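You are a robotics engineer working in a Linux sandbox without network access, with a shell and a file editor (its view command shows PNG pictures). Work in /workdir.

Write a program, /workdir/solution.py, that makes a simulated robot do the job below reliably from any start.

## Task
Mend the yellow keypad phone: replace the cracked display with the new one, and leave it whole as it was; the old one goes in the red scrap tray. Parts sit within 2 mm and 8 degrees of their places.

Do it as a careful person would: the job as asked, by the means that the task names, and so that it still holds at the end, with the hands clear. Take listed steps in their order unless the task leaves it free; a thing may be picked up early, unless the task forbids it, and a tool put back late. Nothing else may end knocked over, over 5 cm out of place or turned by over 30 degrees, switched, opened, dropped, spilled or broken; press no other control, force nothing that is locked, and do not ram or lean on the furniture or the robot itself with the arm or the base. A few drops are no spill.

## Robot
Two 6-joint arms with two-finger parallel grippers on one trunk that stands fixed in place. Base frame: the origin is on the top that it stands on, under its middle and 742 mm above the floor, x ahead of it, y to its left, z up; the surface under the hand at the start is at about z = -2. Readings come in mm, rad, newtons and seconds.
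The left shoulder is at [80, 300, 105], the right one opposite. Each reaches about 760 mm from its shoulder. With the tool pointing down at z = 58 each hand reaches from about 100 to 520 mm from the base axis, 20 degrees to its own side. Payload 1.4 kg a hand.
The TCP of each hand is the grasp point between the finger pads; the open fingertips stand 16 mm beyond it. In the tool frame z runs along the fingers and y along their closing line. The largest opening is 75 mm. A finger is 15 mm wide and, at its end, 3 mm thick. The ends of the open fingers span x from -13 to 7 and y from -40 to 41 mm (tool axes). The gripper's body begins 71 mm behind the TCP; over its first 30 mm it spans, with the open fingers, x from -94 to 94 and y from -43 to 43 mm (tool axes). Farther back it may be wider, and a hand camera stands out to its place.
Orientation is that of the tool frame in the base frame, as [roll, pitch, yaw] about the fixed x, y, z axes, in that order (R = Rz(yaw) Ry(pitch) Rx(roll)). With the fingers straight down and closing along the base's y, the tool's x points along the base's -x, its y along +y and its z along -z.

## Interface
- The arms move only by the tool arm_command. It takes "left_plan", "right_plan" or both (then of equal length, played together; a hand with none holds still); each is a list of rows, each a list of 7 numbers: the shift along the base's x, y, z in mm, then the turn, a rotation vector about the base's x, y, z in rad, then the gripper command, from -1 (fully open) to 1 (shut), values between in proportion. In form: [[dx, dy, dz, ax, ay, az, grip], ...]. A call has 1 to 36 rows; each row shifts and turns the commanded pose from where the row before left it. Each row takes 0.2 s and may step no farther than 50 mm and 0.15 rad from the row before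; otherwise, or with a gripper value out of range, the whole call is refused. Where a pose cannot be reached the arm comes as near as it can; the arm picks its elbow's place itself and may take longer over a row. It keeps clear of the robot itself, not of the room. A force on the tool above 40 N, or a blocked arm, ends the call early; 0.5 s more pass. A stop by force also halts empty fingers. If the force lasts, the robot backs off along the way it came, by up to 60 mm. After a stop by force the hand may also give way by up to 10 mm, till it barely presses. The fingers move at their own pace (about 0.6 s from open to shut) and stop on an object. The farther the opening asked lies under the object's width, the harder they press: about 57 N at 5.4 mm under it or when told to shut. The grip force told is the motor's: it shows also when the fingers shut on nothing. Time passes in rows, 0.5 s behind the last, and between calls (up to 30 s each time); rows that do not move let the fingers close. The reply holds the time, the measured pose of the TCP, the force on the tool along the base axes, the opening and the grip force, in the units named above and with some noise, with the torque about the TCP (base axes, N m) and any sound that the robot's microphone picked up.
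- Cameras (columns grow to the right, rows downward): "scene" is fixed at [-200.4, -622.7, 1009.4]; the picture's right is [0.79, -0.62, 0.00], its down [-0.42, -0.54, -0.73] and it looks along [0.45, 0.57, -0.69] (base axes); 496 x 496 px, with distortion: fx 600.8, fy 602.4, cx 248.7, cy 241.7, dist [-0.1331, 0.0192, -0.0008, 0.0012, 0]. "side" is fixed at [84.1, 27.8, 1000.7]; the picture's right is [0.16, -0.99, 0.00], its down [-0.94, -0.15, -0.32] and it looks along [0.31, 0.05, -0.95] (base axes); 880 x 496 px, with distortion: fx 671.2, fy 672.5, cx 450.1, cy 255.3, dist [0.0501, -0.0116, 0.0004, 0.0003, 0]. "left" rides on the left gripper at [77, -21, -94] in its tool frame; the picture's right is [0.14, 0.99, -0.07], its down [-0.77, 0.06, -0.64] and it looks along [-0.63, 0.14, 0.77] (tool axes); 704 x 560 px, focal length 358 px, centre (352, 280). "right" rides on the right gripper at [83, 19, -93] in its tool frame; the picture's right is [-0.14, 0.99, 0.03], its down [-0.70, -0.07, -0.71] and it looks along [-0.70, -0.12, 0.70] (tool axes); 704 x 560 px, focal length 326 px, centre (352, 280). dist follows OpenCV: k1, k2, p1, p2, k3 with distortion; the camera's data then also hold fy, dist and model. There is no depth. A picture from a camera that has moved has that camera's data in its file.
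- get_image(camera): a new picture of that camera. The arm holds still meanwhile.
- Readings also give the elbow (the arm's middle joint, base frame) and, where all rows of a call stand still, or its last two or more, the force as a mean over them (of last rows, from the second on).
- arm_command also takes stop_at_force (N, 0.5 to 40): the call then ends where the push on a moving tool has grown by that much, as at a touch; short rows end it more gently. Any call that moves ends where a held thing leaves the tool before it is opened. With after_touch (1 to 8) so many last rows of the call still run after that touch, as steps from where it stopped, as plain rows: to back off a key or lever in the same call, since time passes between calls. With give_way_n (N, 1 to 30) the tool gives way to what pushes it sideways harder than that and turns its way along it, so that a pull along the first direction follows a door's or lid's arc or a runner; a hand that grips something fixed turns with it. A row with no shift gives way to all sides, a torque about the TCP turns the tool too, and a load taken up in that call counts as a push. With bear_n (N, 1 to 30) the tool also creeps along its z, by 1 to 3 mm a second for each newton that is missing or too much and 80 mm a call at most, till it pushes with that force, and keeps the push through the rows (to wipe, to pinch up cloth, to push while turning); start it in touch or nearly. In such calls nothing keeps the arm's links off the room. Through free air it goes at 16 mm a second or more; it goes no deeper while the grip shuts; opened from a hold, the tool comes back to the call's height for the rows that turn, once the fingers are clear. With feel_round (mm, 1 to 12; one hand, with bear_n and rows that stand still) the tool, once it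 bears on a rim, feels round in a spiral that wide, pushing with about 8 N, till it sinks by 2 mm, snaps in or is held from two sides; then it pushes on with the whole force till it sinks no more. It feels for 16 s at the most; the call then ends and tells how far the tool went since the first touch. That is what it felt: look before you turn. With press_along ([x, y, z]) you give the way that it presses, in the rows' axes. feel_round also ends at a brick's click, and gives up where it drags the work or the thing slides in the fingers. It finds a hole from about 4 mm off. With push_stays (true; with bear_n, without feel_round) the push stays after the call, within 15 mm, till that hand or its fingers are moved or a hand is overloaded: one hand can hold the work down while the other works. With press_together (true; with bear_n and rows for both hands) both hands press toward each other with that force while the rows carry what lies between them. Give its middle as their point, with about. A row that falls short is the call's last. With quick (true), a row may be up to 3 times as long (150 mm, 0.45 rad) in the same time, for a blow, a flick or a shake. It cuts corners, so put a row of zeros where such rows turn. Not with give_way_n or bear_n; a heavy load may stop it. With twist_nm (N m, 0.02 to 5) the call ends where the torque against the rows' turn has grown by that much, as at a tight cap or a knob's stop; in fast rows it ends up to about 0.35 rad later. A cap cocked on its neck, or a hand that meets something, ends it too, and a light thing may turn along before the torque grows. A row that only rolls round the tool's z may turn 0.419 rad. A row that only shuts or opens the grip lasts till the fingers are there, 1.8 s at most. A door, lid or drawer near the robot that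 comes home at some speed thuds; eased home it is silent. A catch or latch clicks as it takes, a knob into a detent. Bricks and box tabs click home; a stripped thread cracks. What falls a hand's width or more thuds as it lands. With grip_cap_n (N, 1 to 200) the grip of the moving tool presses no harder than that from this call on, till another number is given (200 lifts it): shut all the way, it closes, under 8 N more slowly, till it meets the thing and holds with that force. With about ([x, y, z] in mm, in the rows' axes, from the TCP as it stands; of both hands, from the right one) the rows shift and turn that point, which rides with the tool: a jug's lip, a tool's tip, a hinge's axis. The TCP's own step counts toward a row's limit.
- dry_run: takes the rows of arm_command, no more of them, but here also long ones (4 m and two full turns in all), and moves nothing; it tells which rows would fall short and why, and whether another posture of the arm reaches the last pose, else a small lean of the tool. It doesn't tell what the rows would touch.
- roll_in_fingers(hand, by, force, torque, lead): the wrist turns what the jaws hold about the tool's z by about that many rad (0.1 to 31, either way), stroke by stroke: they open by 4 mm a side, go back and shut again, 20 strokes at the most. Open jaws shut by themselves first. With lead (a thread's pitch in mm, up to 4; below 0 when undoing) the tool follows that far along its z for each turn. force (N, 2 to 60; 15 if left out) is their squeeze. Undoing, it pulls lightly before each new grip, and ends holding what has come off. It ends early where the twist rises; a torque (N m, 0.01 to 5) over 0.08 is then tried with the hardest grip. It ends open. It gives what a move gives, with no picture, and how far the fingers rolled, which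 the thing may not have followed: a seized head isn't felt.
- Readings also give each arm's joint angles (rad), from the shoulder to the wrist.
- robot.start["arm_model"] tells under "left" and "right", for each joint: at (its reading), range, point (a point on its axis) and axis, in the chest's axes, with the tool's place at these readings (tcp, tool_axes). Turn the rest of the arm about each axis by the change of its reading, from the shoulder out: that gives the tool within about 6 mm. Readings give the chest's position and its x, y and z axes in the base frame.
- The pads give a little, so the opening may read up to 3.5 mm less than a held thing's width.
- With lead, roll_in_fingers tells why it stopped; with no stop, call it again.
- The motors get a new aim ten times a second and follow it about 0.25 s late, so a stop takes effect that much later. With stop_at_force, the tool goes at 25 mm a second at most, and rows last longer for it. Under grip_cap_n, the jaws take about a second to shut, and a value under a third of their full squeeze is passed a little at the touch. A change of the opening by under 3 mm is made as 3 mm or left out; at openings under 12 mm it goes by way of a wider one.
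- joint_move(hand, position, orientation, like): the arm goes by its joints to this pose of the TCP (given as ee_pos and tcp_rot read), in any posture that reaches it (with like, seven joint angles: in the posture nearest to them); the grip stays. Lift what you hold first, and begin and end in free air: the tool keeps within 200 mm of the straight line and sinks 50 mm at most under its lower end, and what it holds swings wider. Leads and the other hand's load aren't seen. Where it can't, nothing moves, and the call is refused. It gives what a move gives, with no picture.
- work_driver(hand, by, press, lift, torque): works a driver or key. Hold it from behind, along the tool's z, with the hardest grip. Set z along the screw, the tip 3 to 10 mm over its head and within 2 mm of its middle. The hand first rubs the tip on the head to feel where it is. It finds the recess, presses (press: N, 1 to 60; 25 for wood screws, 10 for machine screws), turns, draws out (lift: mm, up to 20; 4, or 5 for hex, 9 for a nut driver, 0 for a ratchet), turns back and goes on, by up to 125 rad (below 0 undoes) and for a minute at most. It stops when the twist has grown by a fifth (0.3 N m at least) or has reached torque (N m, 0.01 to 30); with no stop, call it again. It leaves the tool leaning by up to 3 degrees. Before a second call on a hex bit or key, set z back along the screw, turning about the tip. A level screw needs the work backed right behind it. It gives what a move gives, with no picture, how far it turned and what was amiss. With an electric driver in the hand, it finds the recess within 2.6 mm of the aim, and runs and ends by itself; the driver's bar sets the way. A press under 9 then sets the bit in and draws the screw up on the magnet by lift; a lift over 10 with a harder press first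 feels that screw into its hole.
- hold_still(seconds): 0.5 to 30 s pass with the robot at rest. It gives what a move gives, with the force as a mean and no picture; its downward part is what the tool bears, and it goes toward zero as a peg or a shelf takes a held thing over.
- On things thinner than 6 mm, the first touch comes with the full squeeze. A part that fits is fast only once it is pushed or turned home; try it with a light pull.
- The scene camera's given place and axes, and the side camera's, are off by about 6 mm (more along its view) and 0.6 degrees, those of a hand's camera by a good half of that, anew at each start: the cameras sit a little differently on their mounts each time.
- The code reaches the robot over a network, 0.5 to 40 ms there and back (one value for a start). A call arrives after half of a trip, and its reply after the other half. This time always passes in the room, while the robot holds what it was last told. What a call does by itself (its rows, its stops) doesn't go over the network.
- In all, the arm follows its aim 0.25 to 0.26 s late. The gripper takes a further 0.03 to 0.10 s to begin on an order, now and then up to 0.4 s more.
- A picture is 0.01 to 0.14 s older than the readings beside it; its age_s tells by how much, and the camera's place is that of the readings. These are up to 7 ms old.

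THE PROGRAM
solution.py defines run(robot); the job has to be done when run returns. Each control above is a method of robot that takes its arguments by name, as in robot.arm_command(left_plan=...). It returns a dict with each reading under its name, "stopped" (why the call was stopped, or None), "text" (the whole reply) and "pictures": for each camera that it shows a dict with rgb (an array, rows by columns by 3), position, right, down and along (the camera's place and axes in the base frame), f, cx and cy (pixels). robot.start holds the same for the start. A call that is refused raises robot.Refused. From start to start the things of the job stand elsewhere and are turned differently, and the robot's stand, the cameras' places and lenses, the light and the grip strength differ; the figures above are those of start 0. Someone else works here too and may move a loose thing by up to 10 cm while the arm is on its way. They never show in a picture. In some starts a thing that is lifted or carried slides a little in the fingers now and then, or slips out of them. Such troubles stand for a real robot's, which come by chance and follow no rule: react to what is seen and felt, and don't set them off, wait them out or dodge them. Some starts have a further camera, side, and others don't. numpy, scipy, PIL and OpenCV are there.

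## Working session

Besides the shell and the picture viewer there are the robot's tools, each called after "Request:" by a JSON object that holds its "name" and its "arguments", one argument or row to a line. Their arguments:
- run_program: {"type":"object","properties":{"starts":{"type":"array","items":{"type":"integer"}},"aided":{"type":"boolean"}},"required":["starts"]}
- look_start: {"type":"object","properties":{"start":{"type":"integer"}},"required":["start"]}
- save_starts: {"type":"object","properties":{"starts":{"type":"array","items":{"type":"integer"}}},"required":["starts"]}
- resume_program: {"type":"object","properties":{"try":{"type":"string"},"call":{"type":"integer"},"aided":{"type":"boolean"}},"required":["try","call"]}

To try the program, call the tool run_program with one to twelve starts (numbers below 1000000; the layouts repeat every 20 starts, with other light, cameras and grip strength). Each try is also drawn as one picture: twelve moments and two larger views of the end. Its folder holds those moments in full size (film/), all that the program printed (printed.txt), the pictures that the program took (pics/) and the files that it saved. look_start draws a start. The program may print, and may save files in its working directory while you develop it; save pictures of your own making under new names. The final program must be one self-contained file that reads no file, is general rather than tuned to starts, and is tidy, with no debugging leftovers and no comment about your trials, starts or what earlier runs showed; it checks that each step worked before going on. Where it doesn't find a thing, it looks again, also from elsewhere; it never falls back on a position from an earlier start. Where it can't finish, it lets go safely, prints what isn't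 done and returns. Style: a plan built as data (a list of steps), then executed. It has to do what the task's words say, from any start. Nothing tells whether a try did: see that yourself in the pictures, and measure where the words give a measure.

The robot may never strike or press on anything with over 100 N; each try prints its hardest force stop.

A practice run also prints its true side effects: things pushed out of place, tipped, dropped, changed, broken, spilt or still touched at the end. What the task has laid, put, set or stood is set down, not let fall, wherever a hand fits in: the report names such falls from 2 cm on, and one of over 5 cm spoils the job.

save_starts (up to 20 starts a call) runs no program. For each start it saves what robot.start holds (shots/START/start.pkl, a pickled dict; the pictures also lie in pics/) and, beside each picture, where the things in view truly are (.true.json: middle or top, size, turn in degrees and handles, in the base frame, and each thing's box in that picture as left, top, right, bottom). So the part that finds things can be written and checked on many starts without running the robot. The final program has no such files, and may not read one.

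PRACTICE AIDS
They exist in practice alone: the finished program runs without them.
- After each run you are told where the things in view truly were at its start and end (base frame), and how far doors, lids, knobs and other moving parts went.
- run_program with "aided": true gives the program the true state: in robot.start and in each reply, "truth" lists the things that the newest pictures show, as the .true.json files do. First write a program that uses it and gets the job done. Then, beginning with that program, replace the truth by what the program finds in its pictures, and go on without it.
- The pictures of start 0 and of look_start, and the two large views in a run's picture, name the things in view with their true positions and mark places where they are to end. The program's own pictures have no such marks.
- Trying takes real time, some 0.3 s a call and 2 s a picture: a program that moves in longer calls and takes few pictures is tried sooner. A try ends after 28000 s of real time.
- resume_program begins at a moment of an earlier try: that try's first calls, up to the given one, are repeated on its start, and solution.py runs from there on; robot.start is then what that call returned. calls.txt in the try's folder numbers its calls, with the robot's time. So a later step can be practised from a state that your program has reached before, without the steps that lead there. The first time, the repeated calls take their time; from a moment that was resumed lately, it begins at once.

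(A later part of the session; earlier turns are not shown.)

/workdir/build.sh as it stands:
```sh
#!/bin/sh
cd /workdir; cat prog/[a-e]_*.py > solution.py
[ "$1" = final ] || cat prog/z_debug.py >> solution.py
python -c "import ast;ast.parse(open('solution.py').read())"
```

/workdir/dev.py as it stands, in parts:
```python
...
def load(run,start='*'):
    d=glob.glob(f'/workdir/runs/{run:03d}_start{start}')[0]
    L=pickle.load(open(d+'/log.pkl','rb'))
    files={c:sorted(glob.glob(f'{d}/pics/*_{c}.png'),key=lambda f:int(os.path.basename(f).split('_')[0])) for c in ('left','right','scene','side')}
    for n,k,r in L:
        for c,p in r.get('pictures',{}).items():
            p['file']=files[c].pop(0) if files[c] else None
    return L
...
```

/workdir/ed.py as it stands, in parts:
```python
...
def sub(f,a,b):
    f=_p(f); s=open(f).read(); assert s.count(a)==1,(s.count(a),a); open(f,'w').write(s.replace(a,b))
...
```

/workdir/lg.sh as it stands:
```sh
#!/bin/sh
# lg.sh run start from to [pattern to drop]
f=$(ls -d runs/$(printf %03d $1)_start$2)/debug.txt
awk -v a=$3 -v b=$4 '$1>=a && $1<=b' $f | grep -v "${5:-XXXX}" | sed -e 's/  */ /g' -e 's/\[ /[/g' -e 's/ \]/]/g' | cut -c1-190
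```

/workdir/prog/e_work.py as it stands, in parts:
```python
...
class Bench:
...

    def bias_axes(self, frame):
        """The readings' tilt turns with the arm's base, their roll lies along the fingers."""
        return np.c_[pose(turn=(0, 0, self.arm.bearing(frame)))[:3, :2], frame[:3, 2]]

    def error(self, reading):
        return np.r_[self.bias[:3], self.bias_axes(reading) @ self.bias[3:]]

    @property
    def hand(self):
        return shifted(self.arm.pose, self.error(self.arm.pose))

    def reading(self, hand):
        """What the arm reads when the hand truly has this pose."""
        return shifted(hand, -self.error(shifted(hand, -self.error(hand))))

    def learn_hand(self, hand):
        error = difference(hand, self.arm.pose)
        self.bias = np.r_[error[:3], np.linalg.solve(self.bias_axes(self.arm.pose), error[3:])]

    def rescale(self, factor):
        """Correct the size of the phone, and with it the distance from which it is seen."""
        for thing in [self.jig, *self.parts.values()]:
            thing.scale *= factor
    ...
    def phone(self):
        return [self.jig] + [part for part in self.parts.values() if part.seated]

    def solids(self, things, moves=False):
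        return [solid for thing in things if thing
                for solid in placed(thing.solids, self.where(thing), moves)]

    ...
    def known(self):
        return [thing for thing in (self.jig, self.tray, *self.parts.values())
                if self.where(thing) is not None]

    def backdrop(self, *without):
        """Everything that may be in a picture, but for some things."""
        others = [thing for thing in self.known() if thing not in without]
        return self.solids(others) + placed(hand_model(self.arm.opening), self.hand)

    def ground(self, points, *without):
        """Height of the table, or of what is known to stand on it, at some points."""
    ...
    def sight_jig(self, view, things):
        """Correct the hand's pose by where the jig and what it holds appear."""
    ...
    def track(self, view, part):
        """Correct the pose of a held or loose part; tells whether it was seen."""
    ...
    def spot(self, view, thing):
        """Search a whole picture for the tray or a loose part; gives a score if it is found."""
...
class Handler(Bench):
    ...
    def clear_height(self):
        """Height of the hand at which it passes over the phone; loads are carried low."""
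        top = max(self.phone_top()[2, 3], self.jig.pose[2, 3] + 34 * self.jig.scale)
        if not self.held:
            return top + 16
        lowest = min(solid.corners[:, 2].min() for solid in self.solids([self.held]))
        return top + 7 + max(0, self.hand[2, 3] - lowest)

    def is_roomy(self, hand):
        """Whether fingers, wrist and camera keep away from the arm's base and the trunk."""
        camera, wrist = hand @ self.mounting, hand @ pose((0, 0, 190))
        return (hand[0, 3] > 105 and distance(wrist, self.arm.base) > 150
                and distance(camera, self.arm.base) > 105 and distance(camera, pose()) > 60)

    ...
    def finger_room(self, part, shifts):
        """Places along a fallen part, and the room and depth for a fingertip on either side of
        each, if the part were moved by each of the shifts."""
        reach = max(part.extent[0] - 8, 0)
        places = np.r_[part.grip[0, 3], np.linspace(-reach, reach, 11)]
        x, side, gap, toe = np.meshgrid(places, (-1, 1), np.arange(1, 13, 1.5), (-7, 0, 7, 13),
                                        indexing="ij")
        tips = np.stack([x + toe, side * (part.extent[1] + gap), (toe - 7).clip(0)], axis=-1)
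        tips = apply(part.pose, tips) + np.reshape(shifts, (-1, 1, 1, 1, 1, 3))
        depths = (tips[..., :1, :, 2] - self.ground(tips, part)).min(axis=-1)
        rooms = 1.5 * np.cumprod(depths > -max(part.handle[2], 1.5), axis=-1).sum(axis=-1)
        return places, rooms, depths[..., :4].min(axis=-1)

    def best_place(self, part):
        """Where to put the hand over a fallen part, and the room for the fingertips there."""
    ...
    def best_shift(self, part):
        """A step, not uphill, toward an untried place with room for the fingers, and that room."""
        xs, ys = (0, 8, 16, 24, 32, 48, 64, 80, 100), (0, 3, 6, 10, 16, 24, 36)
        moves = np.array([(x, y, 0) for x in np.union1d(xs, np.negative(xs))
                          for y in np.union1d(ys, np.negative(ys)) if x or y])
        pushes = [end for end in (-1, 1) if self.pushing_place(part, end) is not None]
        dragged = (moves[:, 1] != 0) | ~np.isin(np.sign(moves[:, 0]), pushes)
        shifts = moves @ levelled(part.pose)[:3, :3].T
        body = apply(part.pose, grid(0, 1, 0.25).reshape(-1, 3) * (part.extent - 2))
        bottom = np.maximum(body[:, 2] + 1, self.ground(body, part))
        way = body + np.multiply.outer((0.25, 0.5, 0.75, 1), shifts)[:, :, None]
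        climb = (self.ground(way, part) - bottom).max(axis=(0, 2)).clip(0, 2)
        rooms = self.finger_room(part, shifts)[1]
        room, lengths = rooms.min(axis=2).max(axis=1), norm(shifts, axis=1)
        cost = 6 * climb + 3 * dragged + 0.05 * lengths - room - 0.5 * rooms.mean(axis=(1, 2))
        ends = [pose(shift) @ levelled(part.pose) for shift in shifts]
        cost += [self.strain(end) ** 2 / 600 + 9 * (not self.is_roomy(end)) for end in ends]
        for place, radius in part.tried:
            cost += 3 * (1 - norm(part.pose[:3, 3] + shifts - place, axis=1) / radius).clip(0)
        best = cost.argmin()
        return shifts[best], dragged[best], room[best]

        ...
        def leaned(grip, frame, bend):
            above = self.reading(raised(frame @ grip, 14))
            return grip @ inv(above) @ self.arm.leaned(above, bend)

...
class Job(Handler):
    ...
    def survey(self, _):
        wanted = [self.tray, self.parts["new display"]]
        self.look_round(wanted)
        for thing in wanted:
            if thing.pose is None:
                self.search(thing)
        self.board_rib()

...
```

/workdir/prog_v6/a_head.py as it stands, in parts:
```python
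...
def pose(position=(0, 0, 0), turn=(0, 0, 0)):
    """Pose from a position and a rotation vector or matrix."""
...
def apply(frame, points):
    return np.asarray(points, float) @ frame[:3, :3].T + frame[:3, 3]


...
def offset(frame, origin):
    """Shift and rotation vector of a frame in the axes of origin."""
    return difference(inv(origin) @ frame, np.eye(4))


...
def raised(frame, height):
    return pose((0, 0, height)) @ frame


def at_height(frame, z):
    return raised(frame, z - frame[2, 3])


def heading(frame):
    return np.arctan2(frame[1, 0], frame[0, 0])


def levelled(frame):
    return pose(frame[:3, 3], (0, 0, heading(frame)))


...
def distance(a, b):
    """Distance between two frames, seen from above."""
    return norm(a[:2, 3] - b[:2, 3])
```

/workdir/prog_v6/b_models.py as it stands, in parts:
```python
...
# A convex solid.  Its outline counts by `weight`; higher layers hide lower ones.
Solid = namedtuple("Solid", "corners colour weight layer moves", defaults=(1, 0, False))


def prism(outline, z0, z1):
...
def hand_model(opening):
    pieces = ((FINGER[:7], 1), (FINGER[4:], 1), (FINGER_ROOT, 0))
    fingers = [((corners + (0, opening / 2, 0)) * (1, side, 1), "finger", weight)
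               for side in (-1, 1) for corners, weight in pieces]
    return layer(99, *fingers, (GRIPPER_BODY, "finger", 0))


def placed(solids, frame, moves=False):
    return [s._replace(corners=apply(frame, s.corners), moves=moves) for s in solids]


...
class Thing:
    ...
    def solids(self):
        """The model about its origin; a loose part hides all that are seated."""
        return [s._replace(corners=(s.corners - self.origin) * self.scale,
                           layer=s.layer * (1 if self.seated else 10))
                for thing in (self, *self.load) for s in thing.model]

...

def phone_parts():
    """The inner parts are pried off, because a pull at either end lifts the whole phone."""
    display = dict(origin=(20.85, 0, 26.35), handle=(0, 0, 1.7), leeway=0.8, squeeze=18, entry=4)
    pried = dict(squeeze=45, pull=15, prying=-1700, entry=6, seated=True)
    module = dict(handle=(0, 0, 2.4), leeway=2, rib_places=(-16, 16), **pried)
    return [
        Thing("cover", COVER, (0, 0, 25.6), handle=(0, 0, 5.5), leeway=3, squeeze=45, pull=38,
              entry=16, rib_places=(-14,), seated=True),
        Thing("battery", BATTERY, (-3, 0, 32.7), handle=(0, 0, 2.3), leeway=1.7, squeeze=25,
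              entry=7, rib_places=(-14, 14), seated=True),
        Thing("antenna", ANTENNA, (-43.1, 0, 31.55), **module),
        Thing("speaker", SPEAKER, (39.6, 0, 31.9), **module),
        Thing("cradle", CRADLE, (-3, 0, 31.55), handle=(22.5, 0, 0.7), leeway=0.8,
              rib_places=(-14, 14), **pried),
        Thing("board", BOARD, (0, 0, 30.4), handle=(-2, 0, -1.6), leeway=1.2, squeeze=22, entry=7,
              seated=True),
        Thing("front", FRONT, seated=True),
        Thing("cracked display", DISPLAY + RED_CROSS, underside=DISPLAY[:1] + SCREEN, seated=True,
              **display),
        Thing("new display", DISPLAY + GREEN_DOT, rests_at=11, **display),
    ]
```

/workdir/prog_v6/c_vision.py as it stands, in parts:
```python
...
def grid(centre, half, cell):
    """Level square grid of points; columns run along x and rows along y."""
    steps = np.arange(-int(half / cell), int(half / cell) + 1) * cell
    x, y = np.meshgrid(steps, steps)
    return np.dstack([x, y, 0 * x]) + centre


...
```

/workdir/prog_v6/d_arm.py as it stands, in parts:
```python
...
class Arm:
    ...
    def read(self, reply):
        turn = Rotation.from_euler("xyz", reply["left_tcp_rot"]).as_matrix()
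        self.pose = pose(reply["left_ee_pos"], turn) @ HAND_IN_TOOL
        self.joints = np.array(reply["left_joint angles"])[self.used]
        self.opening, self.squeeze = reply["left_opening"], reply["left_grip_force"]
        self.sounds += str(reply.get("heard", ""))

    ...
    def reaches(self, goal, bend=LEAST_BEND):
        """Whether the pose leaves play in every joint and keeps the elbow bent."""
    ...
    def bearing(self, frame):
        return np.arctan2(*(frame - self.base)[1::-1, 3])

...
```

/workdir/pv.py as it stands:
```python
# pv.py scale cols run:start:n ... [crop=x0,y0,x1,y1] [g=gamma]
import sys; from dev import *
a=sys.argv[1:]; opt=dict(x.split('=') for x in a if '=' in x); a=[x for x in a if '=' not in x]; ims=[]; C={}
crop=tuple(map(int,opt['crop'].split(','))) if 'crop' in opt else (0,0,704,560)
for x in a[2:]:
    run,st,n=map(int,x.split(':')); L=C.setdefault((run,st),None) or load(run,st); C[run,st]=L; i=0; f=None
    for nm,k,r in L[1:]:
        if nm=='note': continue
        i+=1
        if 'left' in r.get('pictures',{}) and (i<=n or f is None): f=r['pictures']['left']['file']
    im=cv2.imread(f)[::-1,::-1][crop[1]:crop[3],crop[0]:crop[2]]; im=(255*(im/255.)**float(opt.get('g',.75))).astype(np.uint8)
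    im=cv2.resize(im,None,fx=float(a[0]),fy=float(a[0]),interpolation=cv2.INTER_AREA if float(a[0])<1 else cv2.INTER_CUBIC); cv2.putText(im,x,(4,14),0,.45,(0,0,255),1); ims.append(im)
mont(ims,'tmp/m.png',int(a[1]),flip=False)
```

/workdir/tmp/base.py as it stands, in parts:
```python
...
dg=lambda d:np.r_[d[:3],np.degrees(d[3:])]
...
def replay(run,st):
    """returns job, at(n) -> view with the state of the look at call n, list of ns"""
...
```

View /workdir/tmp/m.png

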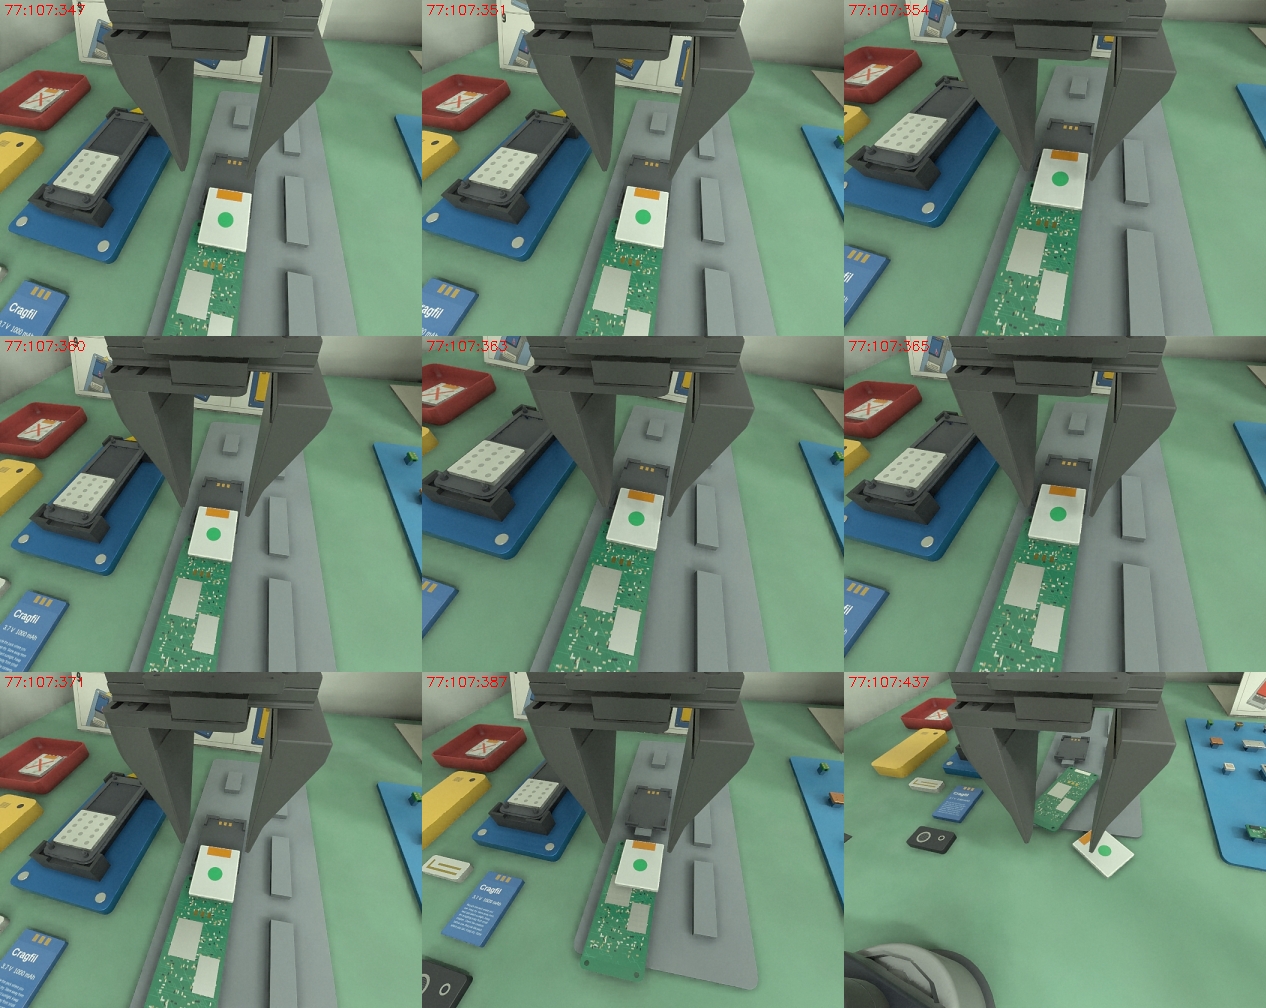

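```bash
cd /workdir && cat prog/c_vision.py; cat tmp/base.py; cat prog/z_debug.py
```

```text
# ---------------------------------------------------------------- vision

# Halves the part of a colour difference that light and shade can explain.
HUE_FIRST = np.eye(3, dtype=np.float32) - np.float32(0.5 / 3)


def tone(rgb):
    """Colour on a scale where differences do not depend on exposure or cast."""
    return np.log(np.asarray(rgb, np.float32) + 12) @ HUE_FIRST


class View:
    """A picture together with the pose of the camera that took it."""

    def __init__(self, picture, camera):
        self.camera = camera
        self.image = cv2.GaussianBlur(np.asarray(picture["rgb"], np.float32), (0, 0), 0.7)
        self.size = np.array(self.image.shape[1::-1])
        self.focal = float(picture["f"])
        self.centre = np.array([picture["cx"], picture["cy"]]) - 0.5

    def project(self, points):
        """Pixels and depths of points."""
        local = apply(inv(self.camera), points)
        depth = np.maximum(local[..., 2], 1)
        return local[..., :2] / depth[..., None] * self.focal + self.centre, depth

    def inside(self, pixels, margin=4):
        return ((pixels > margin) & (pixels < self.size - 1 - margin)).all(axis=-1)

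    def colours(self, pixels):
        return cv2.remap(self.image, pixels.astype(np.float32), None, cv2.INTER_LINEAR,
                         borderMode=cv2.BORDER_REPLICATE)

    def paint(self, solids):
        """Function that tells which solid (counted from 1) is seen at given pixels."""
        labels = np.zeros(self.size[::-1], np.uint8)
        for number, solid in enumerate(solids, 1):
            pixels, depth = self.project(solid.corners)
            if depth.max() > 15:
                fill(labels, pixels, number)

        def seen_at(pixels):
            index = np.clip(np.round(pixels), 0, self.size - 1).astype(int)
            return labels[index[..., 1], index[..., 0]]
        return seen_at

    def ground_plan(self, points, screens):
        """Tones at a grid of points, and which of them are not hidden by the screens."""
        pixels, depth = self.project(points)
        visible = self.inside(pixels) & (depth > 15) & (self.paint(screens)(pixels) == 0)
        visible = cv2.erode(visible.astype(np.uint8), np.ones((3, 3), np.uint8)) > 0
        return tone(self.colours(pixels)), visible


def fill(image, points, value):
    hull = cv2.convexHull(points.astype(np.float32))
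    cv2.fillConvexPoly(image, np.round(hull * 16).astype(np.int32), value, cv2.LINE_8, 4)


def outline(view, scene, spacing=4.0):
    """Visible points on the outlines of the solids that move, with the contrast expected there."""
    scene = sorted(scene, key=lambda solid: solid.layer)
    rows = [np.zeros((0, 7))]
    for number, solid in enumerate(scene, 1):
        if not (solid.moves and solid.weight):
            continue
        pixels, depth = view.project(solid.corners)
        if depth.min() < 15:
            continue
        first = cv2.convexHull(pixels.astype(np.float32), returnPoints=False)[:, 0]
        second = np.roll(first, -1)
        sides = pixels[second] - pixels[first]
        lengths = norm(sides, axis=1) + 1e-9
        run = np.r_[0, np.cumsum(lengths)]
        count = int(np.clip(run[-1] / spacing, 12, 400))
        along = (np.arange(count) + 0.5) * run[-1] / count
        side = np.searchsorted(run, along) - 1
        a, b, share = first[side], second[side], (along - run[side]) / lengths[side]
        share = (share * depth[a] / (share * depth[a] + (1 - share) * depth[b]))[:, None]
        rows.append(np.c_[solid.corners[a] * (1 - share) + solid.corners[b] * share,
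                          sides[side, ::-1] * (1, -1) / lengths[side, None],
                          np.tile((number, solid.weight), (count, 1))])
    rows = np.vstack(rows)
    points, normals, own = rows[:, :3], rows[:, 3:5], rows[:, 5].astype(int)
    pixels = view.project(points)[0]
    seen_at = view.paint(scene)
    deep, within, beside, beyond = (seen_at(pixels + d * normals) for d in (-2.5, -1, 2, 3.5))
    tones = tone([COLOURS["ground"]] + [COLOURS[solid.colour] for solid in scene])
    contrast = tones[beside] - tones[own]
    strength = norm(contrast, axis=1)
    keep = ((deep <= own) & (within == own) & (beside < own) & (beyond < own)
            & view.inside(pixels) & (strength > 0.15))
    return SimpleNamespace(points=points[keep], pixels=pixels[keep], normals=normals[keep],
                           weights=rows[keep, 6], strength=strength[keep], view=view,
                           contrast=contrast[keep] / strength[keep, None])


def edges_nearby(line, reach):
    """Offsets and qualities of the picture's edges along each normal of an outline."""
    steps = np.arange(-reach - 2, reach + 3.0)
    pixels = line.pixels[:, None] + steps[:, None] * line.normals[:, None]
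    tangents = line.normals[:, None, ::-1] * (1, -1)
    profile = sum(line.view.colours(pixels + d * tangents) for d in (-1.3, 0, 1.3)) / 3
    slope = norm(profile[:, 2:] - profile[:, :-2], axis=2)
    before, here, after = slope[:, :-2], slope[:, 1:-1], slope[:, 2:]
    change = tone(profile[:, 4:]) - tone(profile[:, :-4])
    wanted = np.einsum("nkc,nc->nk", change, line.contrast)
    quality = ((here >= before) & (here > after) & (here > 5)) * 1.0
    quality *= np.clip((wanted - 0.04) / np.minimum(0.45 * line.strength[:, None], 0.3), 0, 1)
    quality *= np.clip(2 * wanted / (norm(change, axis=2) + 1e-6) - 0.4, 0, 1)
    fraction = 0.5 * (before - after) / np.minimum(before - 2 * here + after, -1e-6)
    return steps[2:-2] + np.clip(fraction, -0.5, 0.5), quality


def edges_afar(line, reach):
    """Like edges_nearby, from the shift, turn and zoom that suit the whole outline best."""
    tones = tone(cv2.GaussianBlur(line.view.image, (0, 0), 1.3))
    slopes = np.dstack([cv2.Sobel(tones, -1, 1, 0), cv2.Sobel(tones, -1, 0, 1)]) / 8
    spokes = (line.pixels - line.pixels.mean(axis=0)) @ (1, 1j)
    changes = 0.035 * (np.arange(-2, 3) if reach > 30 else np.arange(-1, 2))
    warps = np.array([spokes * (zoom + 1j * turn) for zoom in changes for turn in changes])
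    warps = np.stack([warps.real, warps.imag], axis=-1)
    half, rim = reach // 2, int(np.abs(warps).max() / 2) + 1
    size, pad = 2 * half + 1, 2 * (half + rim)
    slopes = np.pad(slopes, ((pad, pad), (pad, pad), (0, 0)))
    probes = (line.normals[:, :, None] * line.contrast[:, None]).reshape(-1, 6).astype(np.float32)
    corners = np.round(warps / 2).astype(int) + rim
    votes = np.zeros((len(warps), size, size), np.float32)
    for i, (u, v) in enumerate(np.round(line.pixels).astype(int)):
        window = slopes[v:v + 2 * pad + 1:2, u:u + 2 * pad + 1:2]
        vote = np.clip(window @ probes[i] / 0.05 - 0.1, 0, 1) * float(line.weights[i])
        for tally, (column, row) in zip(votes, corners[:, i]):
            tally += vote[row:row + size, column:column + size]
    best, row, column = np.unravel_index(votes.argmax(), votes.shape)
    moves = warps[best] + 2 * (np.array([column, row]) - half)
    return (moves * line.normals).sum(axis=1)[:, None], np.full((len(moves), 1), 1e5)


def fit(sights, pivot, spread, reach=0):
    """Move the solids that move until their outlines lie on the edges in the pictures.

    sights are pairs of a view and a scene; spread tells how far the solids may be
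    expected to shift along and turn about the axes of pivot; reach is the width of
    the first search in pixels.  Gives the moved pivot and the share of the outline found.
    """
    prior = np.diag(np.asarray(spread, float) ** -2)
    stages = [(edges_afar, reach, 6, (1e3,) * 4)] if reach else []
    stages += [(edges_nearby, 7, 4, (6, 4, 3, 2, 2)), (edges_nearby, 4, 4, (2, 1.5, 1.2, 1.2))]
    frame = pivot
    for find_edges, width, spacing, blurs in stages:
        motion, matches = frame @ inv(pivot), []
        for view, scene in sights:
            moved = [placed([s], motion, True)[0] if s.moves else s for s in scene]
            line = outline(view, moved, spacing)
            if len(line.points) < 15:
                return pivot, 0.0
            matches.append((line, apply(inv(frame), line.points), *find_edges(line, width)))
        for blur in blurs:
            matrix, pull, shares = prior.copy(), -prior @ offset(frame, pivot), []
            for line, local, offsets, quality in matches:
                view = line.view
                pixels, depth = view.project(apply(frame, local))
                misses = offsets - ((pixels - line.pixels) * line.normals).sum(axis=1)[:, None]
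                trust = quality / (1 + (misses / blur) ** 2) ** 2
                best = np.arange(len(trust)), trust.argmax(axis=1)
                slope = np.c_[line.normals * view.focal,
                              -(line.normals * (pixels - view.centre)).sum(axis=1)]
                slope = slope / depth[:, None] @ (inv(view.camera) @ frame)[:3, :3]
                slope = np.c_[slope, np.cross(local, slope)]
                weighted = slope.T * trust[best] * line.weights / blur ** 2
                matrix += weighted @ slope
                pull += weighted @ misses[best]
                found = (np.abs(misses[best]) < 1) & (quality[best] > 0.3)
                shares.append(np.average(found, weights=line.weights))
            step = np.linalg.solve(matrix, pull)
            frame = frame @ pose(step[:3], step[3:])
    return frame, float(np.mean(shares))


def fit_lying(view, solids, backdrop, guess, reach, rise=8.0, margin=0.03):
    """Like fit; a thing that was level stays so unless a tilt suits better by a margin."""
    def fit_from(pivot, lean):
        scene = backdrop + placed(solids, pivot, moves=True)
        return fit([(view, scene)], pivot, (12, 12, rise, lean, lean, 0.15), reach)

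    level, share = fit_from(levelled(guess), 0.004)
    best, to_beat = (levelled(level), share), share + margin * (tilt(guess) < 0.035)
    for roll, enough in ((0, 1.0), (0.45, 0.85), (-0.45, 0.85)):
        if to_beat < enough:
            tilted, share = fit_from(guess @ pose(turn=(roll, 0, 0)), 0.15)
            if share > to_beat:
                best, to_beat = (tilted, share), share
    return best


def grid(centre, half, cell):
    """Level square grid of points; columns run along x and rows along y."""
    steps = np.arange(-int(half / cell), int(half / cell) + 1) * cell
    x, y = np.meshgrid(steps, steps)
    return np.dstack([x, y, 0 * x]) + centre


def likely_places(view, solids, near, radius, turns, screens, count=3, cell=1.5):
    """Scores and poses, best first, where the colours look like these solids lying level."""
    points = grid(near[:3, 3], radius + np.abs(solids[0].corners).max() + 8, cell)
    image, visible = view.ground_plan(points, screens)
    if not visible.any():
        return []
    visible = visible.astype(np.float32)
    image = (image - image[visible > 0].mean(axis=0)) * visible[..., None]
    channels, energy = cv2.split(image), (image ** 2).sum(axis=2)
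    ray = near[:3, 3] - view.camera[:3, 3]

    def sums(values, stencil):
        return cv2.filter2D(values, -1, np.ascontiguousarray(stencil, np.float32),
                            borderType=cv2.BORDER_CONSTANT)

    solids, scores = sorted(solids, key=lambda solid: solid.layer), []
    tones = tone([COLOURS["ground"]] + [COLOURS[solid.colour] for solid in solids])
    for turn in turns:
        shapes = [apply(pose(turn=(0, 0, heading(near) + turn)), s.corners) for s in solids]
        shapes = [(s[:, :2] - s[:, 2:] * ray[:2] / ray[2]) / cell for s in shapes]
        half = int(np.abs(np.vstack(shapes)).max()) + 5
        labels = np.zeros((2 * half + 1, 2 * half + 1), np.uint8)
        for number, shape in enumerate(shapes, 1):
            fill(labels, shape + half, number)
        mask = cv2.dilate(labels, np.ones((7, 7), np.uint8)) > 0
        model = (tones[labels] - tones[labels[mask]].mean(axis=0)) * mask[..., None]
        area = np.maximum(sums(visible, mask), 1)
        both, of_image = 0, sums(energy, mask)
        of_model = sums(visible, (model ** 2).sum(axis=2))
        for channel, wanted in zip(channels, cv2.split(model)):
            image_sum, model_sum = sums(channel, mask), sums(visible, wanted)
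            both += sums(channel, wanted) - image_sum * model_sum / area
            of_image -= image_sum ** 2 / area
            of_model -= model_sum ** 2 / area
        of_model = np.maximum(of_model, 0.6 * (model ** 2).sum())
        scores.append(both / np.sqrt(np.maximum(of_image, 0.1 * of_model) * of_model))
    best, which, places = np.max(scores, axis=0), np.argmax(scores, axis=0), []
    best[norm(points - near[:3, 3], axis=2) > radius] = 0
    for _ in range(count):
        peak = np.unravel_index(best.argmax(), best.shape)
        frame = pose(points[peak], (0, 0, heading(near) + turns[which[peak]]))
        places.append((float(best[peak]), frame))
        best[norm(points - points[peak], axis=2) < 42] = 0
    return places


class TableMap:
    """Where the table showed its prevailing colour when it was last seen."""
    CELL = 3.0

    def __init__(self, middle):
        self.points = grid(middle, 330, self.CELL)
        self.tones = np.full(self.points.shape, np.nan)
        self.bare = np.zeros(self.points.shape[:2], bool)

    def update(self, view, screens):
        tones, visible = view.ground_plan(self.points, screens)
        visible &= norm(self.points - view.camera[:3, 3], axis=2) < 340
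        self.tones[visible] = cv2.blur(tones, (3, 3))[visible]
        change = self.tones - np.nanmedian(self.tones, axis=(0, 1))
        hue_change = change - change.mean(axis=2, keepdims=True)
        self.bare = (norm(hue_change, axis=2) < 0.16) & (norm(change, axis=2) < 0.6)

    def is_bare(self, frame, half_length, half_width):
        x, y = np.meshgrid(np.linspace(-1, 1, 25) * half_length,
                           np.linspace(-1, 1, 17) * half_width)
        cells = (apply(frame, np.dstack([x, y, 0 * x])) - self.points[0, 0]) / self.CELL
        cells = np.clip(np.round(cells), 0, len(self.bare) - 1).astype(int)
        return self.bare[cells[..., 1], cells[..., 0]].mean() > 0.985


from dev import *
import time
exec(''.join(open(f).read() for f in sorted(glob.glob('/workdir/prog/[a-e]_*.py'))))
np.set_printoptions(precision=2,suppress=True,linewidth=200)
dg=lambda d:np.r_[d[:3],np.degrees(d[3:])]
class R_:
    def get_image(s,camera): return dict(pictures=dict(left=s.pic))
MM=pickle.load(open('/workdir/tmp/mounts2.pkl','rb'))[1]; JJ=pickle.load(open('/workdir/tmp/jig3.pkl','rb'))
def job23(st):
    S=shots(23,st); T={o['tag']:o for o in S}; rb=R_(); rb.start=S[0]['start']; rb.pic=S[0]['pic']; j=Job(rb)
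    def at(tag): rb.pic=T[tag]['pic']; j.arm.read(T[tag]['r']); return j.look()
    j.mounting=inv(MM[st]@HAND_IN_TOOL)
    j.jig.pose=JJ[st][1]
    for x in [j.jig,*j.parts.values()]: x.scale=JJ[st][2]
    j.sight_jig(at('near'))
    return j,at,start_of(st)[1]
def replay(run,st):
    """returns job, at(n) -> view with the state of the look at call n, list of ns"""
    L=load(run,st); rb=R_(); rb.start=L[0][2]; looks={}; r=L[0][2]
    for i,(n,k,x) in enumerate(L):
        if 'left_ee_pos' in x: r=x
        if n=='note' and k['tag']=='look': looks[k['n']]=(k,L[i-1][2]['pictures']['left'],r)
    rb.pic=[x[2]['pictures']['left'] for x in L[1:] if x[0]=='get_image'][0]; j=Job(rb); j.log=L
    def at(n):
        k,p,r=looks[n]; p=dict(p); p['rgb']=rgb(p); rb.pic=p; j.arm.read(r); j.bias=k['bias'].copy(); j.mounting=k['mounting']; j.hold=k['hold']
        for t in [j.jig,j.tray,*j.parts.values()]: t.pose,t.seated,t.fallen,t.scale=k['things'].get(t.name) or (k['things']['phone'] if t.name=='jig' else (None,True,False,j.jig.scale))
        j.held=j.parts.get(k['held']); j.ribs=[Thing("rib",RIB_ON_MAT,pose=q) for q in k['ribs']]
        v=j.look(); v.rgb=p['rgb']; return v
    return j,at,sorted(looks)
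def overlay(v,scene,s=2,pad=20,gamma=.7,box=None):
    line=outline(v,scene); off,q=edges_nearby(line,4); good=((abs(off)<1)&(q>.3)).any(1); uv=line.pixels
    x0,y0,x1,y1=box or (max(0,int(uv[:,0].min())-pad),max(0,int(uv[:,1].min())-pad),min(v.size[0],int(uv[:,0].max())+pad),min(v.size[1],int(uv[:,1].max())+pad))
    c=cv2.resize(v.rgb[y0:y1,x0:x1,::-1],None,fx=s,fy=s,interpolation=cv2.INTER_CUBIC); c=(255*(c/255.)**gamma).astype(np.uint8)
    for p,g in zip(uv,good): cv2.circle(c,tuple(np.round(((p-(x0,y0)+.5)*s-.5)*16).astype(int)),18,(0,255,0) if g else (0,0,255),-1,cv2.LINE_AA,4)
    return c
def plan(v,F,k,z,xr,yr,s=7,gamma=.6):
    """rectified view of plane z (nominal jig coords) of frame F (jig-like origin); x up, y left"""
    xs=np.arange(xr[1],xr[0],-1/s); ys=np.arange(yr[1],yr[0],-1/s); Y,X=np.meshgrid(ys,xs)
    u=v.project(apply(F,np.dstack([X,Y,0*X+z])*k))[0].astype(np.float32)
    im=cv2.remap(v.rgb[:,:,::-1].copy(),u,None,cv2.INTER_CUBIC); im=(255*(im/255.)**gamma).astype(np.uint8)
    for x in range(int(np.ceil(xr[0]/10))*10,int(xr[1]),10):
        cv2.putText(im,str(x),(0,int((xr[1]-x)*s)+4),0,.4,(0,0,255))
        for y in range(int(np.ceil(yr[0]/10))*10,int(yr[1]),10): cv2.drawMarker(im,(int((yr[1]-y)*s),int((xr[1]-x)*s)),(0,0,255),cv2.MARKER_CROSS,5)
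    return im


# ================================================================ development only
import pickle as _pickle, traceback as _tb, time as _time
np.set_printoptions(precision=2, suppress=True, linewidth=200)
class _Logged:
    def __init__(s, robot):
        s._r = robot; s.start = robot.start; s.Refused = robot.Refused; s.log = [('start', {}, s._slim(robot.start))]; s.n = 0; s.t = 0; s.truth = {}
    def _slim(s, r):
        return {k: (v if k != 'pictures' else {c: {a: b for a, b in q.items() if a != 'rgb'} for c, q in v.items()}) for k, v in r.items()}
    def __getattr__(s, n):
        f = getattr(s._r, n)
        def g(**k):
            r = f(**k); s.log.append((n, k, s._slim(r))); s.n += 1; s.t = r.get('time', s.t)
            if r.get('heard') or r.get('stopped'): _say('   HEARD', r.get('heard'), r.get('stopped'), r.get('left_contact_force'))
            return r
        return g
    def note(s, **k): s.log.append(('note', k, {}))
_L = []; _S = {}
def _say(*a): _L.append('%3d %4.0f ' % (_S['robot'].n, _S['robot'].t) + ' '.join(str(x) for x in a))
def _deg(d): return np.r_[d[:3], np.degrees(d[3:])]
def _wrap(owner, name, after=None, before=None):
    f = owner[name] if isinstance(owner, dict) else getattr(owner, name)
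    def g(*a, **k):
        if before:
            with suppress(TypeError): before(*a, **k)
        r = f(*a, **k)
        if after:
            with suppress(TypeError): after(r, *a, **k)
        return r
    if isinstance(owner, dict): owner[name] = g
    else: setattr(owner, name, g)
def _state(j):
    return dict(bias=j.bias.copy(), mounting=j.mounting, read=j.arm.pose, opening=j.arm.opening, held=j.held and j.held.name, hold=j.hold,
                things={t.name: (t.pose, t.seated, t.fallen, t.scale) for t in [j.jig, j.tray, *j.parts.values()]}, ribs=[r.pose for r in j.ribs])
def _nm(a): return [getattr(x, 'name', '') for x in a if hasattr(x, 'name')]
_wrap(globals(), 'fit', after=lambda r, *a, **k: _S.setdefault('q', []).append(round(r[1], 2)))
_wrap(Bench, 'look', after=lambda r, j: (j.robot.note(tag='look', n=j.robot.n, **_state(j)), _S.pop('q', 0)))
def _saw(r, j, part=None):
    x = ''
    if part is not None and part is j.held: x = 'hold %s' % _deg(offset(inv(j.hold), np.eye(4)))
    elif part is not None: x = 'hand-part %s' % _deg(offset(j.hand, j.where(part)))
    else: x = 'hand %s bias %s' % (_deg(offset(j.hand, j.jig.pose)), _deg(j.bias))
    if part is not None and not part.seated and distance(j.where(part), j.seat(part)) < 15: x += ' seat %s' % _deg(offset(j.where(part), j.seat(part)))
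    _say('    see', _S.pop('q', ''), x)
_wrap(Bench, 'see', after=_saw)
_wrap(Bench, 'rescale', after=lambda r, j, f: _say('  scale', round(j.jig.scale, 4)))
_wrap(Bench, 'spot', after=lambda r, j, v, t: _say('  spot', t.name, round(r, 2), sorted(_S.pop('q', [0]))[-1], _deg(offset(t.pose, j.jig.pose)) if r else ''))
_wrap(Bench, 'spot_ribs', after=lambda r, *a: _say('  ribs', [(round(s, 2), *np.round(f[:2, 3]).tolist(), round(np.degrees(heading(f)))) for s, f in r]))
_wrap(Bench, 'track', after=lambda r, j, v, t: r or _say('  LOST', t.name, _S.get('q')))
_wrap(Arm, 'settle', after=lambda r, a, g, *x: _say('      settle', _deg(difference(a.pose, g)), 'sag', a.sag * 1000))
_wrap(Arm, 'travel', after=lambda r, a, g, **k: _say('      travel', np.round(g[:3, 3]), round(np.degrees(tilt(g))), _deg(difference(a.pose, g))))
_wrap(Arm, 'grip', after=lambda r, a, w, *x: _say('      grip', round(w, 1), a.opening))
_wrap(Handler, 'grip_for', after=lambda r, j, p: p.fallen and _say('  grip_for', r[0][:3, 3], r[1]))
_wrap(Handler, 'best_shift', after=lambda r, j, p: _say('  drag from', np.round(_deg(offset(p.pose, j.jig.pose))), j.best_place(p)[1], 'by', np.round(r[0] @ j.jig.pose[:3, :2]), 'PD'[int(r[1])], r[2]))
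_wrap(Handler, "touch", before=lambda j, t, *a, **k: _say("  touch", np.round(offset(t, j.jig.pose)[:3])))
_wrap(Handler, 'lower', after=lambda r, j, g: _say('    lowered', _deg(offset(j.hand, g))))
_wrap(Handler, 'free_place', after=lambda r, j, p: _say('  place', 'rib' if r[0] else 'table', np.round(offset(r[1], j.jig.pose)[:2])))
_wrap(Handler, 'require_fit', before=lambda j, p, *a: _say('  misfit', p.name, 'held' if j.held else 'free', _deg(offset(j.where(p), j.seat(p)))))
_wrap(Handler, 'unsnap', before=lambda j, p: _S.update(n0=j.robot.n), after=lambda r, j, p: _say('  unsnap', p.name, j.robot.n - _S['n0'], j.robot.log[-2][2].get('left_contact_force'), j.robot.log[-2][2].get('left_wrist_torque'), j.arm.sounds))
_wrap(Handler, 'require_parted', after=lambda r, j, p: _say('  parted', _S.pop('q', '')))
_wrap(Job, 'survey', after=lambda r, j, _: j.robot.note(tag='map', bare=j.table.bare.copy()))
for _n in 'grasp lift release set_down hover press recover search approach scoop'.split(): _wrap(Handler, _n, before=lambda j, *a, _n=_n, **k: _say(' ', _n, *_nm(a)))
for _n in {v for v, _ in PLAN}: _wrap(Job, _n, before=lambda j, *a, _n=_n: _say('==', _n, *_nm(a)))
_wrap(Mishap, '__init__', before=lambda e, m: 'out of reach' in m or _say('!! MISHAP', m, _S.get('q', '')))
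_run = run
def run(robot):
    _S['robot'] = robot = _Logged(robot)
    try: _run(robot)
    except Exception: _say(_tb.format_exc()); print(_tb.format_exc()[-600:])
    finally:
        _pickle.dump(robot.log, open('log.pkl', 'wb')); open('debug.txt', 'w').write('\n'.join(_L) + '\n')
```

```bash
cd /workdir && cp -r prog prog_v7 && cat > tmp/t.py <<'EOF'
from ed import *
f='prog/e_work.py'
sub(f,'''        """Everything that may be in a picture, but for some things."""
        others = [thing for thing in self.known() if thing not in without]
        return self.solids(others) + placed(hand_model(self.arm.opening), self.hand)
''','''        """All that may be in a picture but for some things; only the hand hides a loose one."""
        others = self.solids(thing for thing in self.known() if thing not in without)
        return ([solid._replace(layer=min(solid.layer, LOOSE_LAYER - 1)) for solid in others]
                + placed(hand_model(self.arm.opening), self.hand))
''')
sub(f,'''        tips = apply(part.pose, tips) + np.reshape(shifts, (-1, 1, 1, 1, 1, 3))
''','''        sole = part.sole
        sunk = max(np.median(self.ground(sole, part) - sole[:, 2]), 0)
        tips = apply(raised(part.pose, sunk), tips) + np.reshape(shifts, (-1, 1, 1, 1, 1, 3))
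''')
sub(f,'''        body = apply(part.pose, grid(0, 1, 0.25).reshape(-1, 3) * (part.extent - 2))
        bottom = np.maximum(body[:, 2] + 1, self.ground(body, part))
        way = body + np.multiply.outer((0.25, 0.5, 0.75, 1), shifts)[:, :, None]
''','''        bottom = np.maximum(part.sole[:, 2] + 1, self.ground(part.sole, part))
        way = part.sole + np.multiply.outer((0.25, 0.5, 0.75, 1), shifts)[:, :, None]
''')
f='prog/b_models.py'
sub(f,'''defaults=(1, 0, False))
''','''defaults=(1, 0, False))
LOOSE_LAYER = 10    # loose parts begin here, above all that is seated
''')
sub(f,'''        """The model about its origin; a loose part hides all that are seated."""
''','''        """The model about its origin."""
''')
sub(f,'''(1 if self.seated else 10))''','''(1 if self.seated else LOOSE_LAYER))''')
sub(f,'''

def phone_parts():''','''
    @property
    def sole(self):
        """Points all over the face that it lies on."""
        return apply(self.pose, grid(0, 1, 0.25).reshape(-1, 3) * (self.extent - 2))


def phone_parts():''')
# move grid() to the poses section
s=open('prog/c_vision.py').read()
a=s.index('def grid('); b=s.index('def likely_places')
g=s[a:b]
open('prog/c_vision.py','w').write(s[:a]+s[b:])
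h=open('prog/a_head.py').read()
open('prog/a_head.py','w').write(h+g)
EOF
python - < tmp/t.py; tail -16 prog/a_head.py; cat res.py; cat > tmp/t.py <<'EOF'
exec(open('tmp/base.py').read())
j,at,ns=replay(77,107)
p=j.parts['new display']
for n in [n for n in ns if 340<n<425]:
    v=at(n)
    with suppress(Mishap): j.sight_jig(v,j.phone())
    ok=j.track(v,p)
    print(n,ok,dg(offset(p.pose,j.jig.pose)),j.best_place(p))
EOF
timeout 500 python - < tmp/t.py
```

```text
def tilt(frame):
    return np.arccos(min(frame[2, 2], 1))


def distance(a, b):
    """Distance between two frames, seen from above."""
    return norm(a[:2, 3] - b[:2, 3])


def grid(centre, half, cell):
    """Level square grid of points; columns run along x and rows along y."""
    steps = np.arange(-int(half / cell), int(half / cell) + 1) * cell
    x, y = np.meshgrid(steps, steps)
    return np.dstack([x, y, 0 * x]) + centre


# res.py run start call [exp]: build solution.py that goes on from that call with the job's state restored
import sys,base64,zlib,re
exec(open('tmp/base.py').read())
run_,st,call=map(int,sys.argv[1:4]); L=load(run_,st); start=L[0][2]
tool=lambda r: pose(r['left_ee_pos'],Rotation.from_euler('xyz',r['left_tcp_rot']).as_matrix())
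cmd=tool(start); i=0; g=-1; bare=None
for n,k,r in L[1:]:
    if n=='note':
        if 'things' in k: state=k
        if 'bare' in k: bare=k['bare']
        continue
    if i==call: break
    i+=1
    if n=='arm_command':
        for row in k['left_plan']: cmd=shifted(cmd,np.array(row[:6])); g=row[6]
        if r['stopped']: cmd=tool(r)
step=0; sag=np.zeros(6)
for l in open(glob.glob(f'runs/{run_:03d}_start{st}')[0]+'/debug.txt'):
    w=l.split()
    if not w[0].isdigit() or int(w[0])>call: break
    if w[2]=='==' and w[3]!='take': step=[n for n,p in enumerate(PLAN) if p[0]==w[3] and (len(w)==4 or p[1]==' '.join(w[4:]))][0]
    if ' sag ' in l: sag=np.array(re.findall(r'-?[\d.]+(?:e-?\d+)?',l.split('sag')[1]),float)/1000
blob=base64.b64encode(zlib.compress(pickle.dumps(dict(state=state,bare=bare,cmd=cmd,g=g,step=step,sag=sag,start={k:start[k] for k in ('arm_model','chest position')})))).decode()
src=''.join(open(f).read() for f in sorted(glob.glob('prog/[a-e]_*.py')))+open('exp/common.py').read()+'''
def restore(robot):
    import base64, zlib, pickle
    D = pickle.loads(zlib.decompress(base64.b64decode(%r))); k = D['state']
    robot.start = {**robot.start, **D['start']}; robot.log[0][2].update(D['start'])
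    j = Job(robot); j.bias = k['bias']; j.mounting = k['mounting']; j.hold = k['hold']
    for t in [j.jig, j.tray, *j.parts.values()]: t.pose, t.seated, t.fallen, t.scale = k['things'].get(t.name) or (None, True, False, j.jig.scale)
    j.held = j.parts.get(k['held']); j.ribs = [Thing("rib",RIB_ON_MAT,pose=q) for q in k['ribs']]
    if k.get('mat') is not None: j.mat = k['mat']
    j.table = TableMap.__new__(TableMap); j.table.points = grid(j.jig.pose[:3, 3], 330, 3.0); j.table.bare = D['bare']; j.table.update = lambda *a: None
    j.arm.commanded = D['cmd'] @ HAND_IN_TOOL; j.arm.width = (1 - D['g']) * FULL_OPENING / 2; j.arm.sag = D['sag']
    return j, D['step']
def run(robot):
    j, step = restore(robot)
    for verb, name in PLAN[step:]:
        if not attempt(j, verb + ' ' + name, lambda: getattr(j, verb)(j.parts.get(name))): return
    print('done')
''' % blob
if len(sys.argv)>4: src+=open(f'exp/{sys.argv[4]}.py').read()
open('solution.py','w').write(src+open('prog/z_debug.py').read()); print(PLAN[step],state['held'],state['n'])
345 False [-11.5  -93.66  47.47  -1.6   -1.74   3.31] ((np.float64(0.0), np.float64(0.0)), np.float64(12.0))
347 True [ -31.09 -124.57   13.71    3.9    -5.33    4.36] ((np.float64(0.0), np.float64(0.0)), np.float64(12.0))
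351 True [ -30.49 -124.65   12.39    0.17   -5.87    4.11] ((np.float64(6.158403245493936), np.float64(0.0)), np.float64(12.0))
354 True [ -30.22 -124.43   11.81    0.71   -5.38    4.16] ((np.float64(3.079201622746968), np.float64(0.0)), np.float64(12.0))
360 True [ -30.44 -124.61   12.36    0.58   -5.86    4.17] ((np.float64(3.079201622746968), np.float64(0.0)), np.float64(12.0))
363 True [ -30.18 -124.44   11.57    0.51   -5.41    4.17] ((np.float64(-3.079201622746968), np.float64(-1.2)), np.float64(0.0))
365 True [ -30.19 -124.4    11.71    0.75   -5.4     4.22] ((np.float64(3.079201622746968), np.float64(1.2)), np.float64(0.0))
371 True [ -30.39 -124.63   12.29    0.54   -5.91    4.23] ((np.float64(6.158403245493936), np.float64(0.0)), np.float64(12.0))
376 True [ -30.78 -124.48   11.57    0.53   -6.87    3.8 ] ((np.float64(3.079201622746968), np.float64(0.0)), np.float64(12.0))
387 True [ -74.17 -129.3    10.39    0.      0.      4.07] ((np.float64(0.0), np.float64(0.0)), np.float64(12.0))
391 True [ -73.88 -129.25   10.03    0.      0.      4.02] ((np.float64(0.0), np.float64(0.0)), np.float64(12.0))
401 True [ -91.41 -133.61   10.3     0.      0.      4.69] ((np.float64(0.0), np.float64(0.0)), np.float64(12.0))
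406 True [ -91.17 -133.57   10.03    0.      0.      4.56] ((np.float64(0.0), np.float64(0.0)), np.float64(12.0))
417 True [-123.54 -148.36    9.91    0.      0.      4.41] ((np.float64(0.0), np.float64(-1.2)), np.float64(0.0))
419 True [-123.57 -148.27   10.1     0.      0.      4.36] ((np.float64(0.0), np.float64(-1.2)), np.float64(0.0))
424 True [-123.98 -148.33   10.23    0.      0.      4.28] ((np.float64(0.0), np.float64(-1.2)), np.float64(0.0))
```

```bash
cd /workdir && sed -i 's/sunk = max(np.median(self.ground(sole, part) - sole\[:, 2\]), 0)/sunk = max(np.percentile(self.ground(sole, part) - sole[:, 2], 70), 0)/' prog/e_work.py && cat > tmp/t.py <<'EOF'
exec(open('tmp/base.py').read())
j,at,ns=replay(77,107)
p=j.parts['new display']
for n in (363,365,417):
    v=at(n)
    with suppress(Mishap): j.sight_jig(v,j.phone())
    ok=j.track(v,p)
    print(n,ok,dg(offset(p.pose,j.jig.pose)),j.best_place(p))
print(np.degrees(j.arm.limits), np.degrees(heading(j.jig.pose)), j.jig.pose[:3,3])
for xy in ((182,-69),(239,-6),(344,20),(300,300)):
    ok=[h for h in range(-180,180,10) if j.arm.reaches(pose((*xy,20),(0,0,np.radians(h))))]
    rm=[h for h in range(-180,180,10) if j.is_roomy(pose((*xy,20),(0,0,np.radians(h))))]
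    print(xy,np.degrees(j.arm.bearing(pose((*xy,0)))),distance(pose((*xy,0)),j.arm.base),ok,len(rm))
v=at(437); j.spot(v,p); print(p.pose[:3,3],np.degrees(heading(p.pose)))
try:
    print(j.arm.leaned(j.reading(at_height(levelled(p.pose),j.clear_height()))))
except Mishap as e: print(e)
EOF
timeout 500 python - < tmp/t.py
```

```text
363 True [ -30.18 -124.44   11.57    0.51   -5.41    4.17] ((np.float64(0.0), np.float64(0.0)), np.float64(12.0))
365 True [ -30.19 -124.4    11.71    0.75   -5.4     4.22] ((np.float64(0.0), np.float64(0.0)), np.float64(12.0))
417 True [-123.54 -148.36    9.91    0.      0.      4.41] ((np.float64(0.0), np.float64(0.0)), np.float64(12.0))
[[-148.  -88.    2.  -88.    2. -118.]
 [ 173.  118.  175.   88.  178.  118.]] 8.207261906266329 [321.28 142.6    4.77]
(182, -69) -71.70028146279014 388.55013833481 [-160, -150, -140, -130, -120, -110, -100, -90, -80, -70, -60, -50, -40, -30, -20, -10, 0, 10, 20, 30, 40] 36
(239, -6) -59.66559836069892 354.42320747942 [-160, -150, -140, -130, -120, -110, -100, -90, -80, -70, -60, -50, -40, -30, -20, -10, 0, 10, 20, 30, 40, 50, 60] 36
(344, 20) -44.583421605556616 398.74805328678406 [-160, -150, -140, -130, -120, -110, -100, -90, -80, -70, -60, -50, -40, -30, -20, -10, 0, 10, 20, 30, 40, 50, 60, 70] 36
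(300, 300) 0.023873240082236548 240.00002083333243 [-120, -110, -100, -90, -80, -70, -60, -50, -40, -30, -20, -10, 0, 10, 20, 30, 40, 50, 60, 70, 80, 90, 100, 110, 120] 36
[183.8  -64.61   5.6 ] 64.07403208328743
a place is out of reach
```

```bash
cd /workdir && ./build.sh final && awk 'length>100{print FILENAME": "FNR": "length}' solution.py; wc -l solution.py; ./lg.sh 77 105 0 9999 | grep -n -B14 -A6 "in the way" | cut -c1-170
```

```text
solution.py: 192: 104
solution.py: 193: 105
solution.py: 1380: 101
1687 solution.py
265-311 580 approach scrap tray
266-312 582 travel [460. 330. 44.] 2 [0.4 -2.11 2.26 -0. -0.52 0.12]
267-313 582 spot scrap tray 0.69 0 [95.93 176.16 4. 0. 0. 0.]
268-314 582 see [0.88, 0.88] hand-part [-0.47 -0.69 47.05 0.05 -0.53 0.51]
269-314 582 == lay_in new display
270-314 582 hover new display
271-314 582 grasp new display
272-315 583 grip 44.4 44.7
273-315 583 approach new display
274-316 588 travel [400. 49. 44.] 2 [-2.73 -4.86 -1.81 -0.19 0.34 -0.23]
275-318 590 travel [424. 49. 44.] 2 [-0.21 -0.08 -1.62 -0.52 -0.18 -0.19]
276-319 591 travel [424. 49. 23.] 2 [-0.69 -0.02 0.55 -0.28 0.1 -0.19]
277-320 596 settle [1.14 -0.91 -0.36 -0.23 -0.36 -0.01] sag [5.91 0.92 -12.55 8.98 3.88 2.29]
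278-321 596 see [0.99] hand-part [0.78 0.63 10.03 -0.21 -0.38 0.06]
279:329 625 !! MISHAP something is in the way of the hand 
280-329 625 recover
281-331 628 grip 52.7 52.8
282-332 631 == lay_in new display
283-332 631 hover new display
284-332 631 grasp new display
285-333 632 grip 44.4 44.7
```

```bash
cd /workdir && ./lg.sh 77 105 329 352 "travel"; python pv.py 0.6 3 77:105:317 77:105:321 77:105:335; cat > tmp/t.py <<'EOF'
exec(open('tmp/base.py').read())
L=[x for x in load(77,105) if x[0]!='note']
for n in range(319,331):
    r=L[n][2]
    if 'left_ee_pos' in r: print(n,L[n][0],r['left_ee_pos'],r['left_contact_force'])
EOF
python - < tmp/t.py
```

```text
329 625 !! MISHAP something is in the way of the hand 
329 625 recover
331 628 grip 52.7 52.8
332 631 == lay_in new display
332 631 hover new display
332 631 grasp new display
333 632 grip 44.4 44.7
333 632 approach new display
339 642 settle [-2.42 2.03 -0.97 0.29 0.2 -0.05] sag [5.89 6.64 -25.41 12.74 2.38 2.86]
340 642 see [1.0] hand-part [-2.21 2.93 9.67 0.27 0.22 0.04]
348 672 settle [-2.51 -0.04 -1.65 0.17 0.03 0.15] sag [5.17 4.02 -28.16 14.75 1.76 1.41]
349 672 see [0.99] hand-part [-3.1 -1.07 0. 0.17 0.03 -0.09]
319 arm_command [424.4, 49.8, 39.2] [3.2, -1.3, 0.2]
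320 arm_command [426.1, 48.9, 33.3] [2.2, -2.1, 0.5]
322 arm_command [424.0, 47.5, 23.1] [1.1, -1.4, 0.3]
323 arm_command [425.9, 48.7, 22.9] [5.6, -3.3, -0.1]
324 arm_command [425.1, 51.1, 25.5] [-2.6, 1.4, -1.2]
325 arm_command [422.4, 48.2, 24.1] [-1.7, 1.1, -0.5]
326 arm_command [428.2, 46.5, 28.8] [1.8, -1.5, 0.1]
327 arm_command [424.7, 50.5, 23.4] [6.9, -4.6, 1.3]
328 arm_command [427.0, 46.8, 28.9] [-2.3, 0.6, -1.1]
329 arm_command [421.0, 48.6, 17.4] [3.7, -2.2, -0.8]
330 arm_command [418.8, 48.1, 17.2] [1.2, -0.5, -0.3]
```

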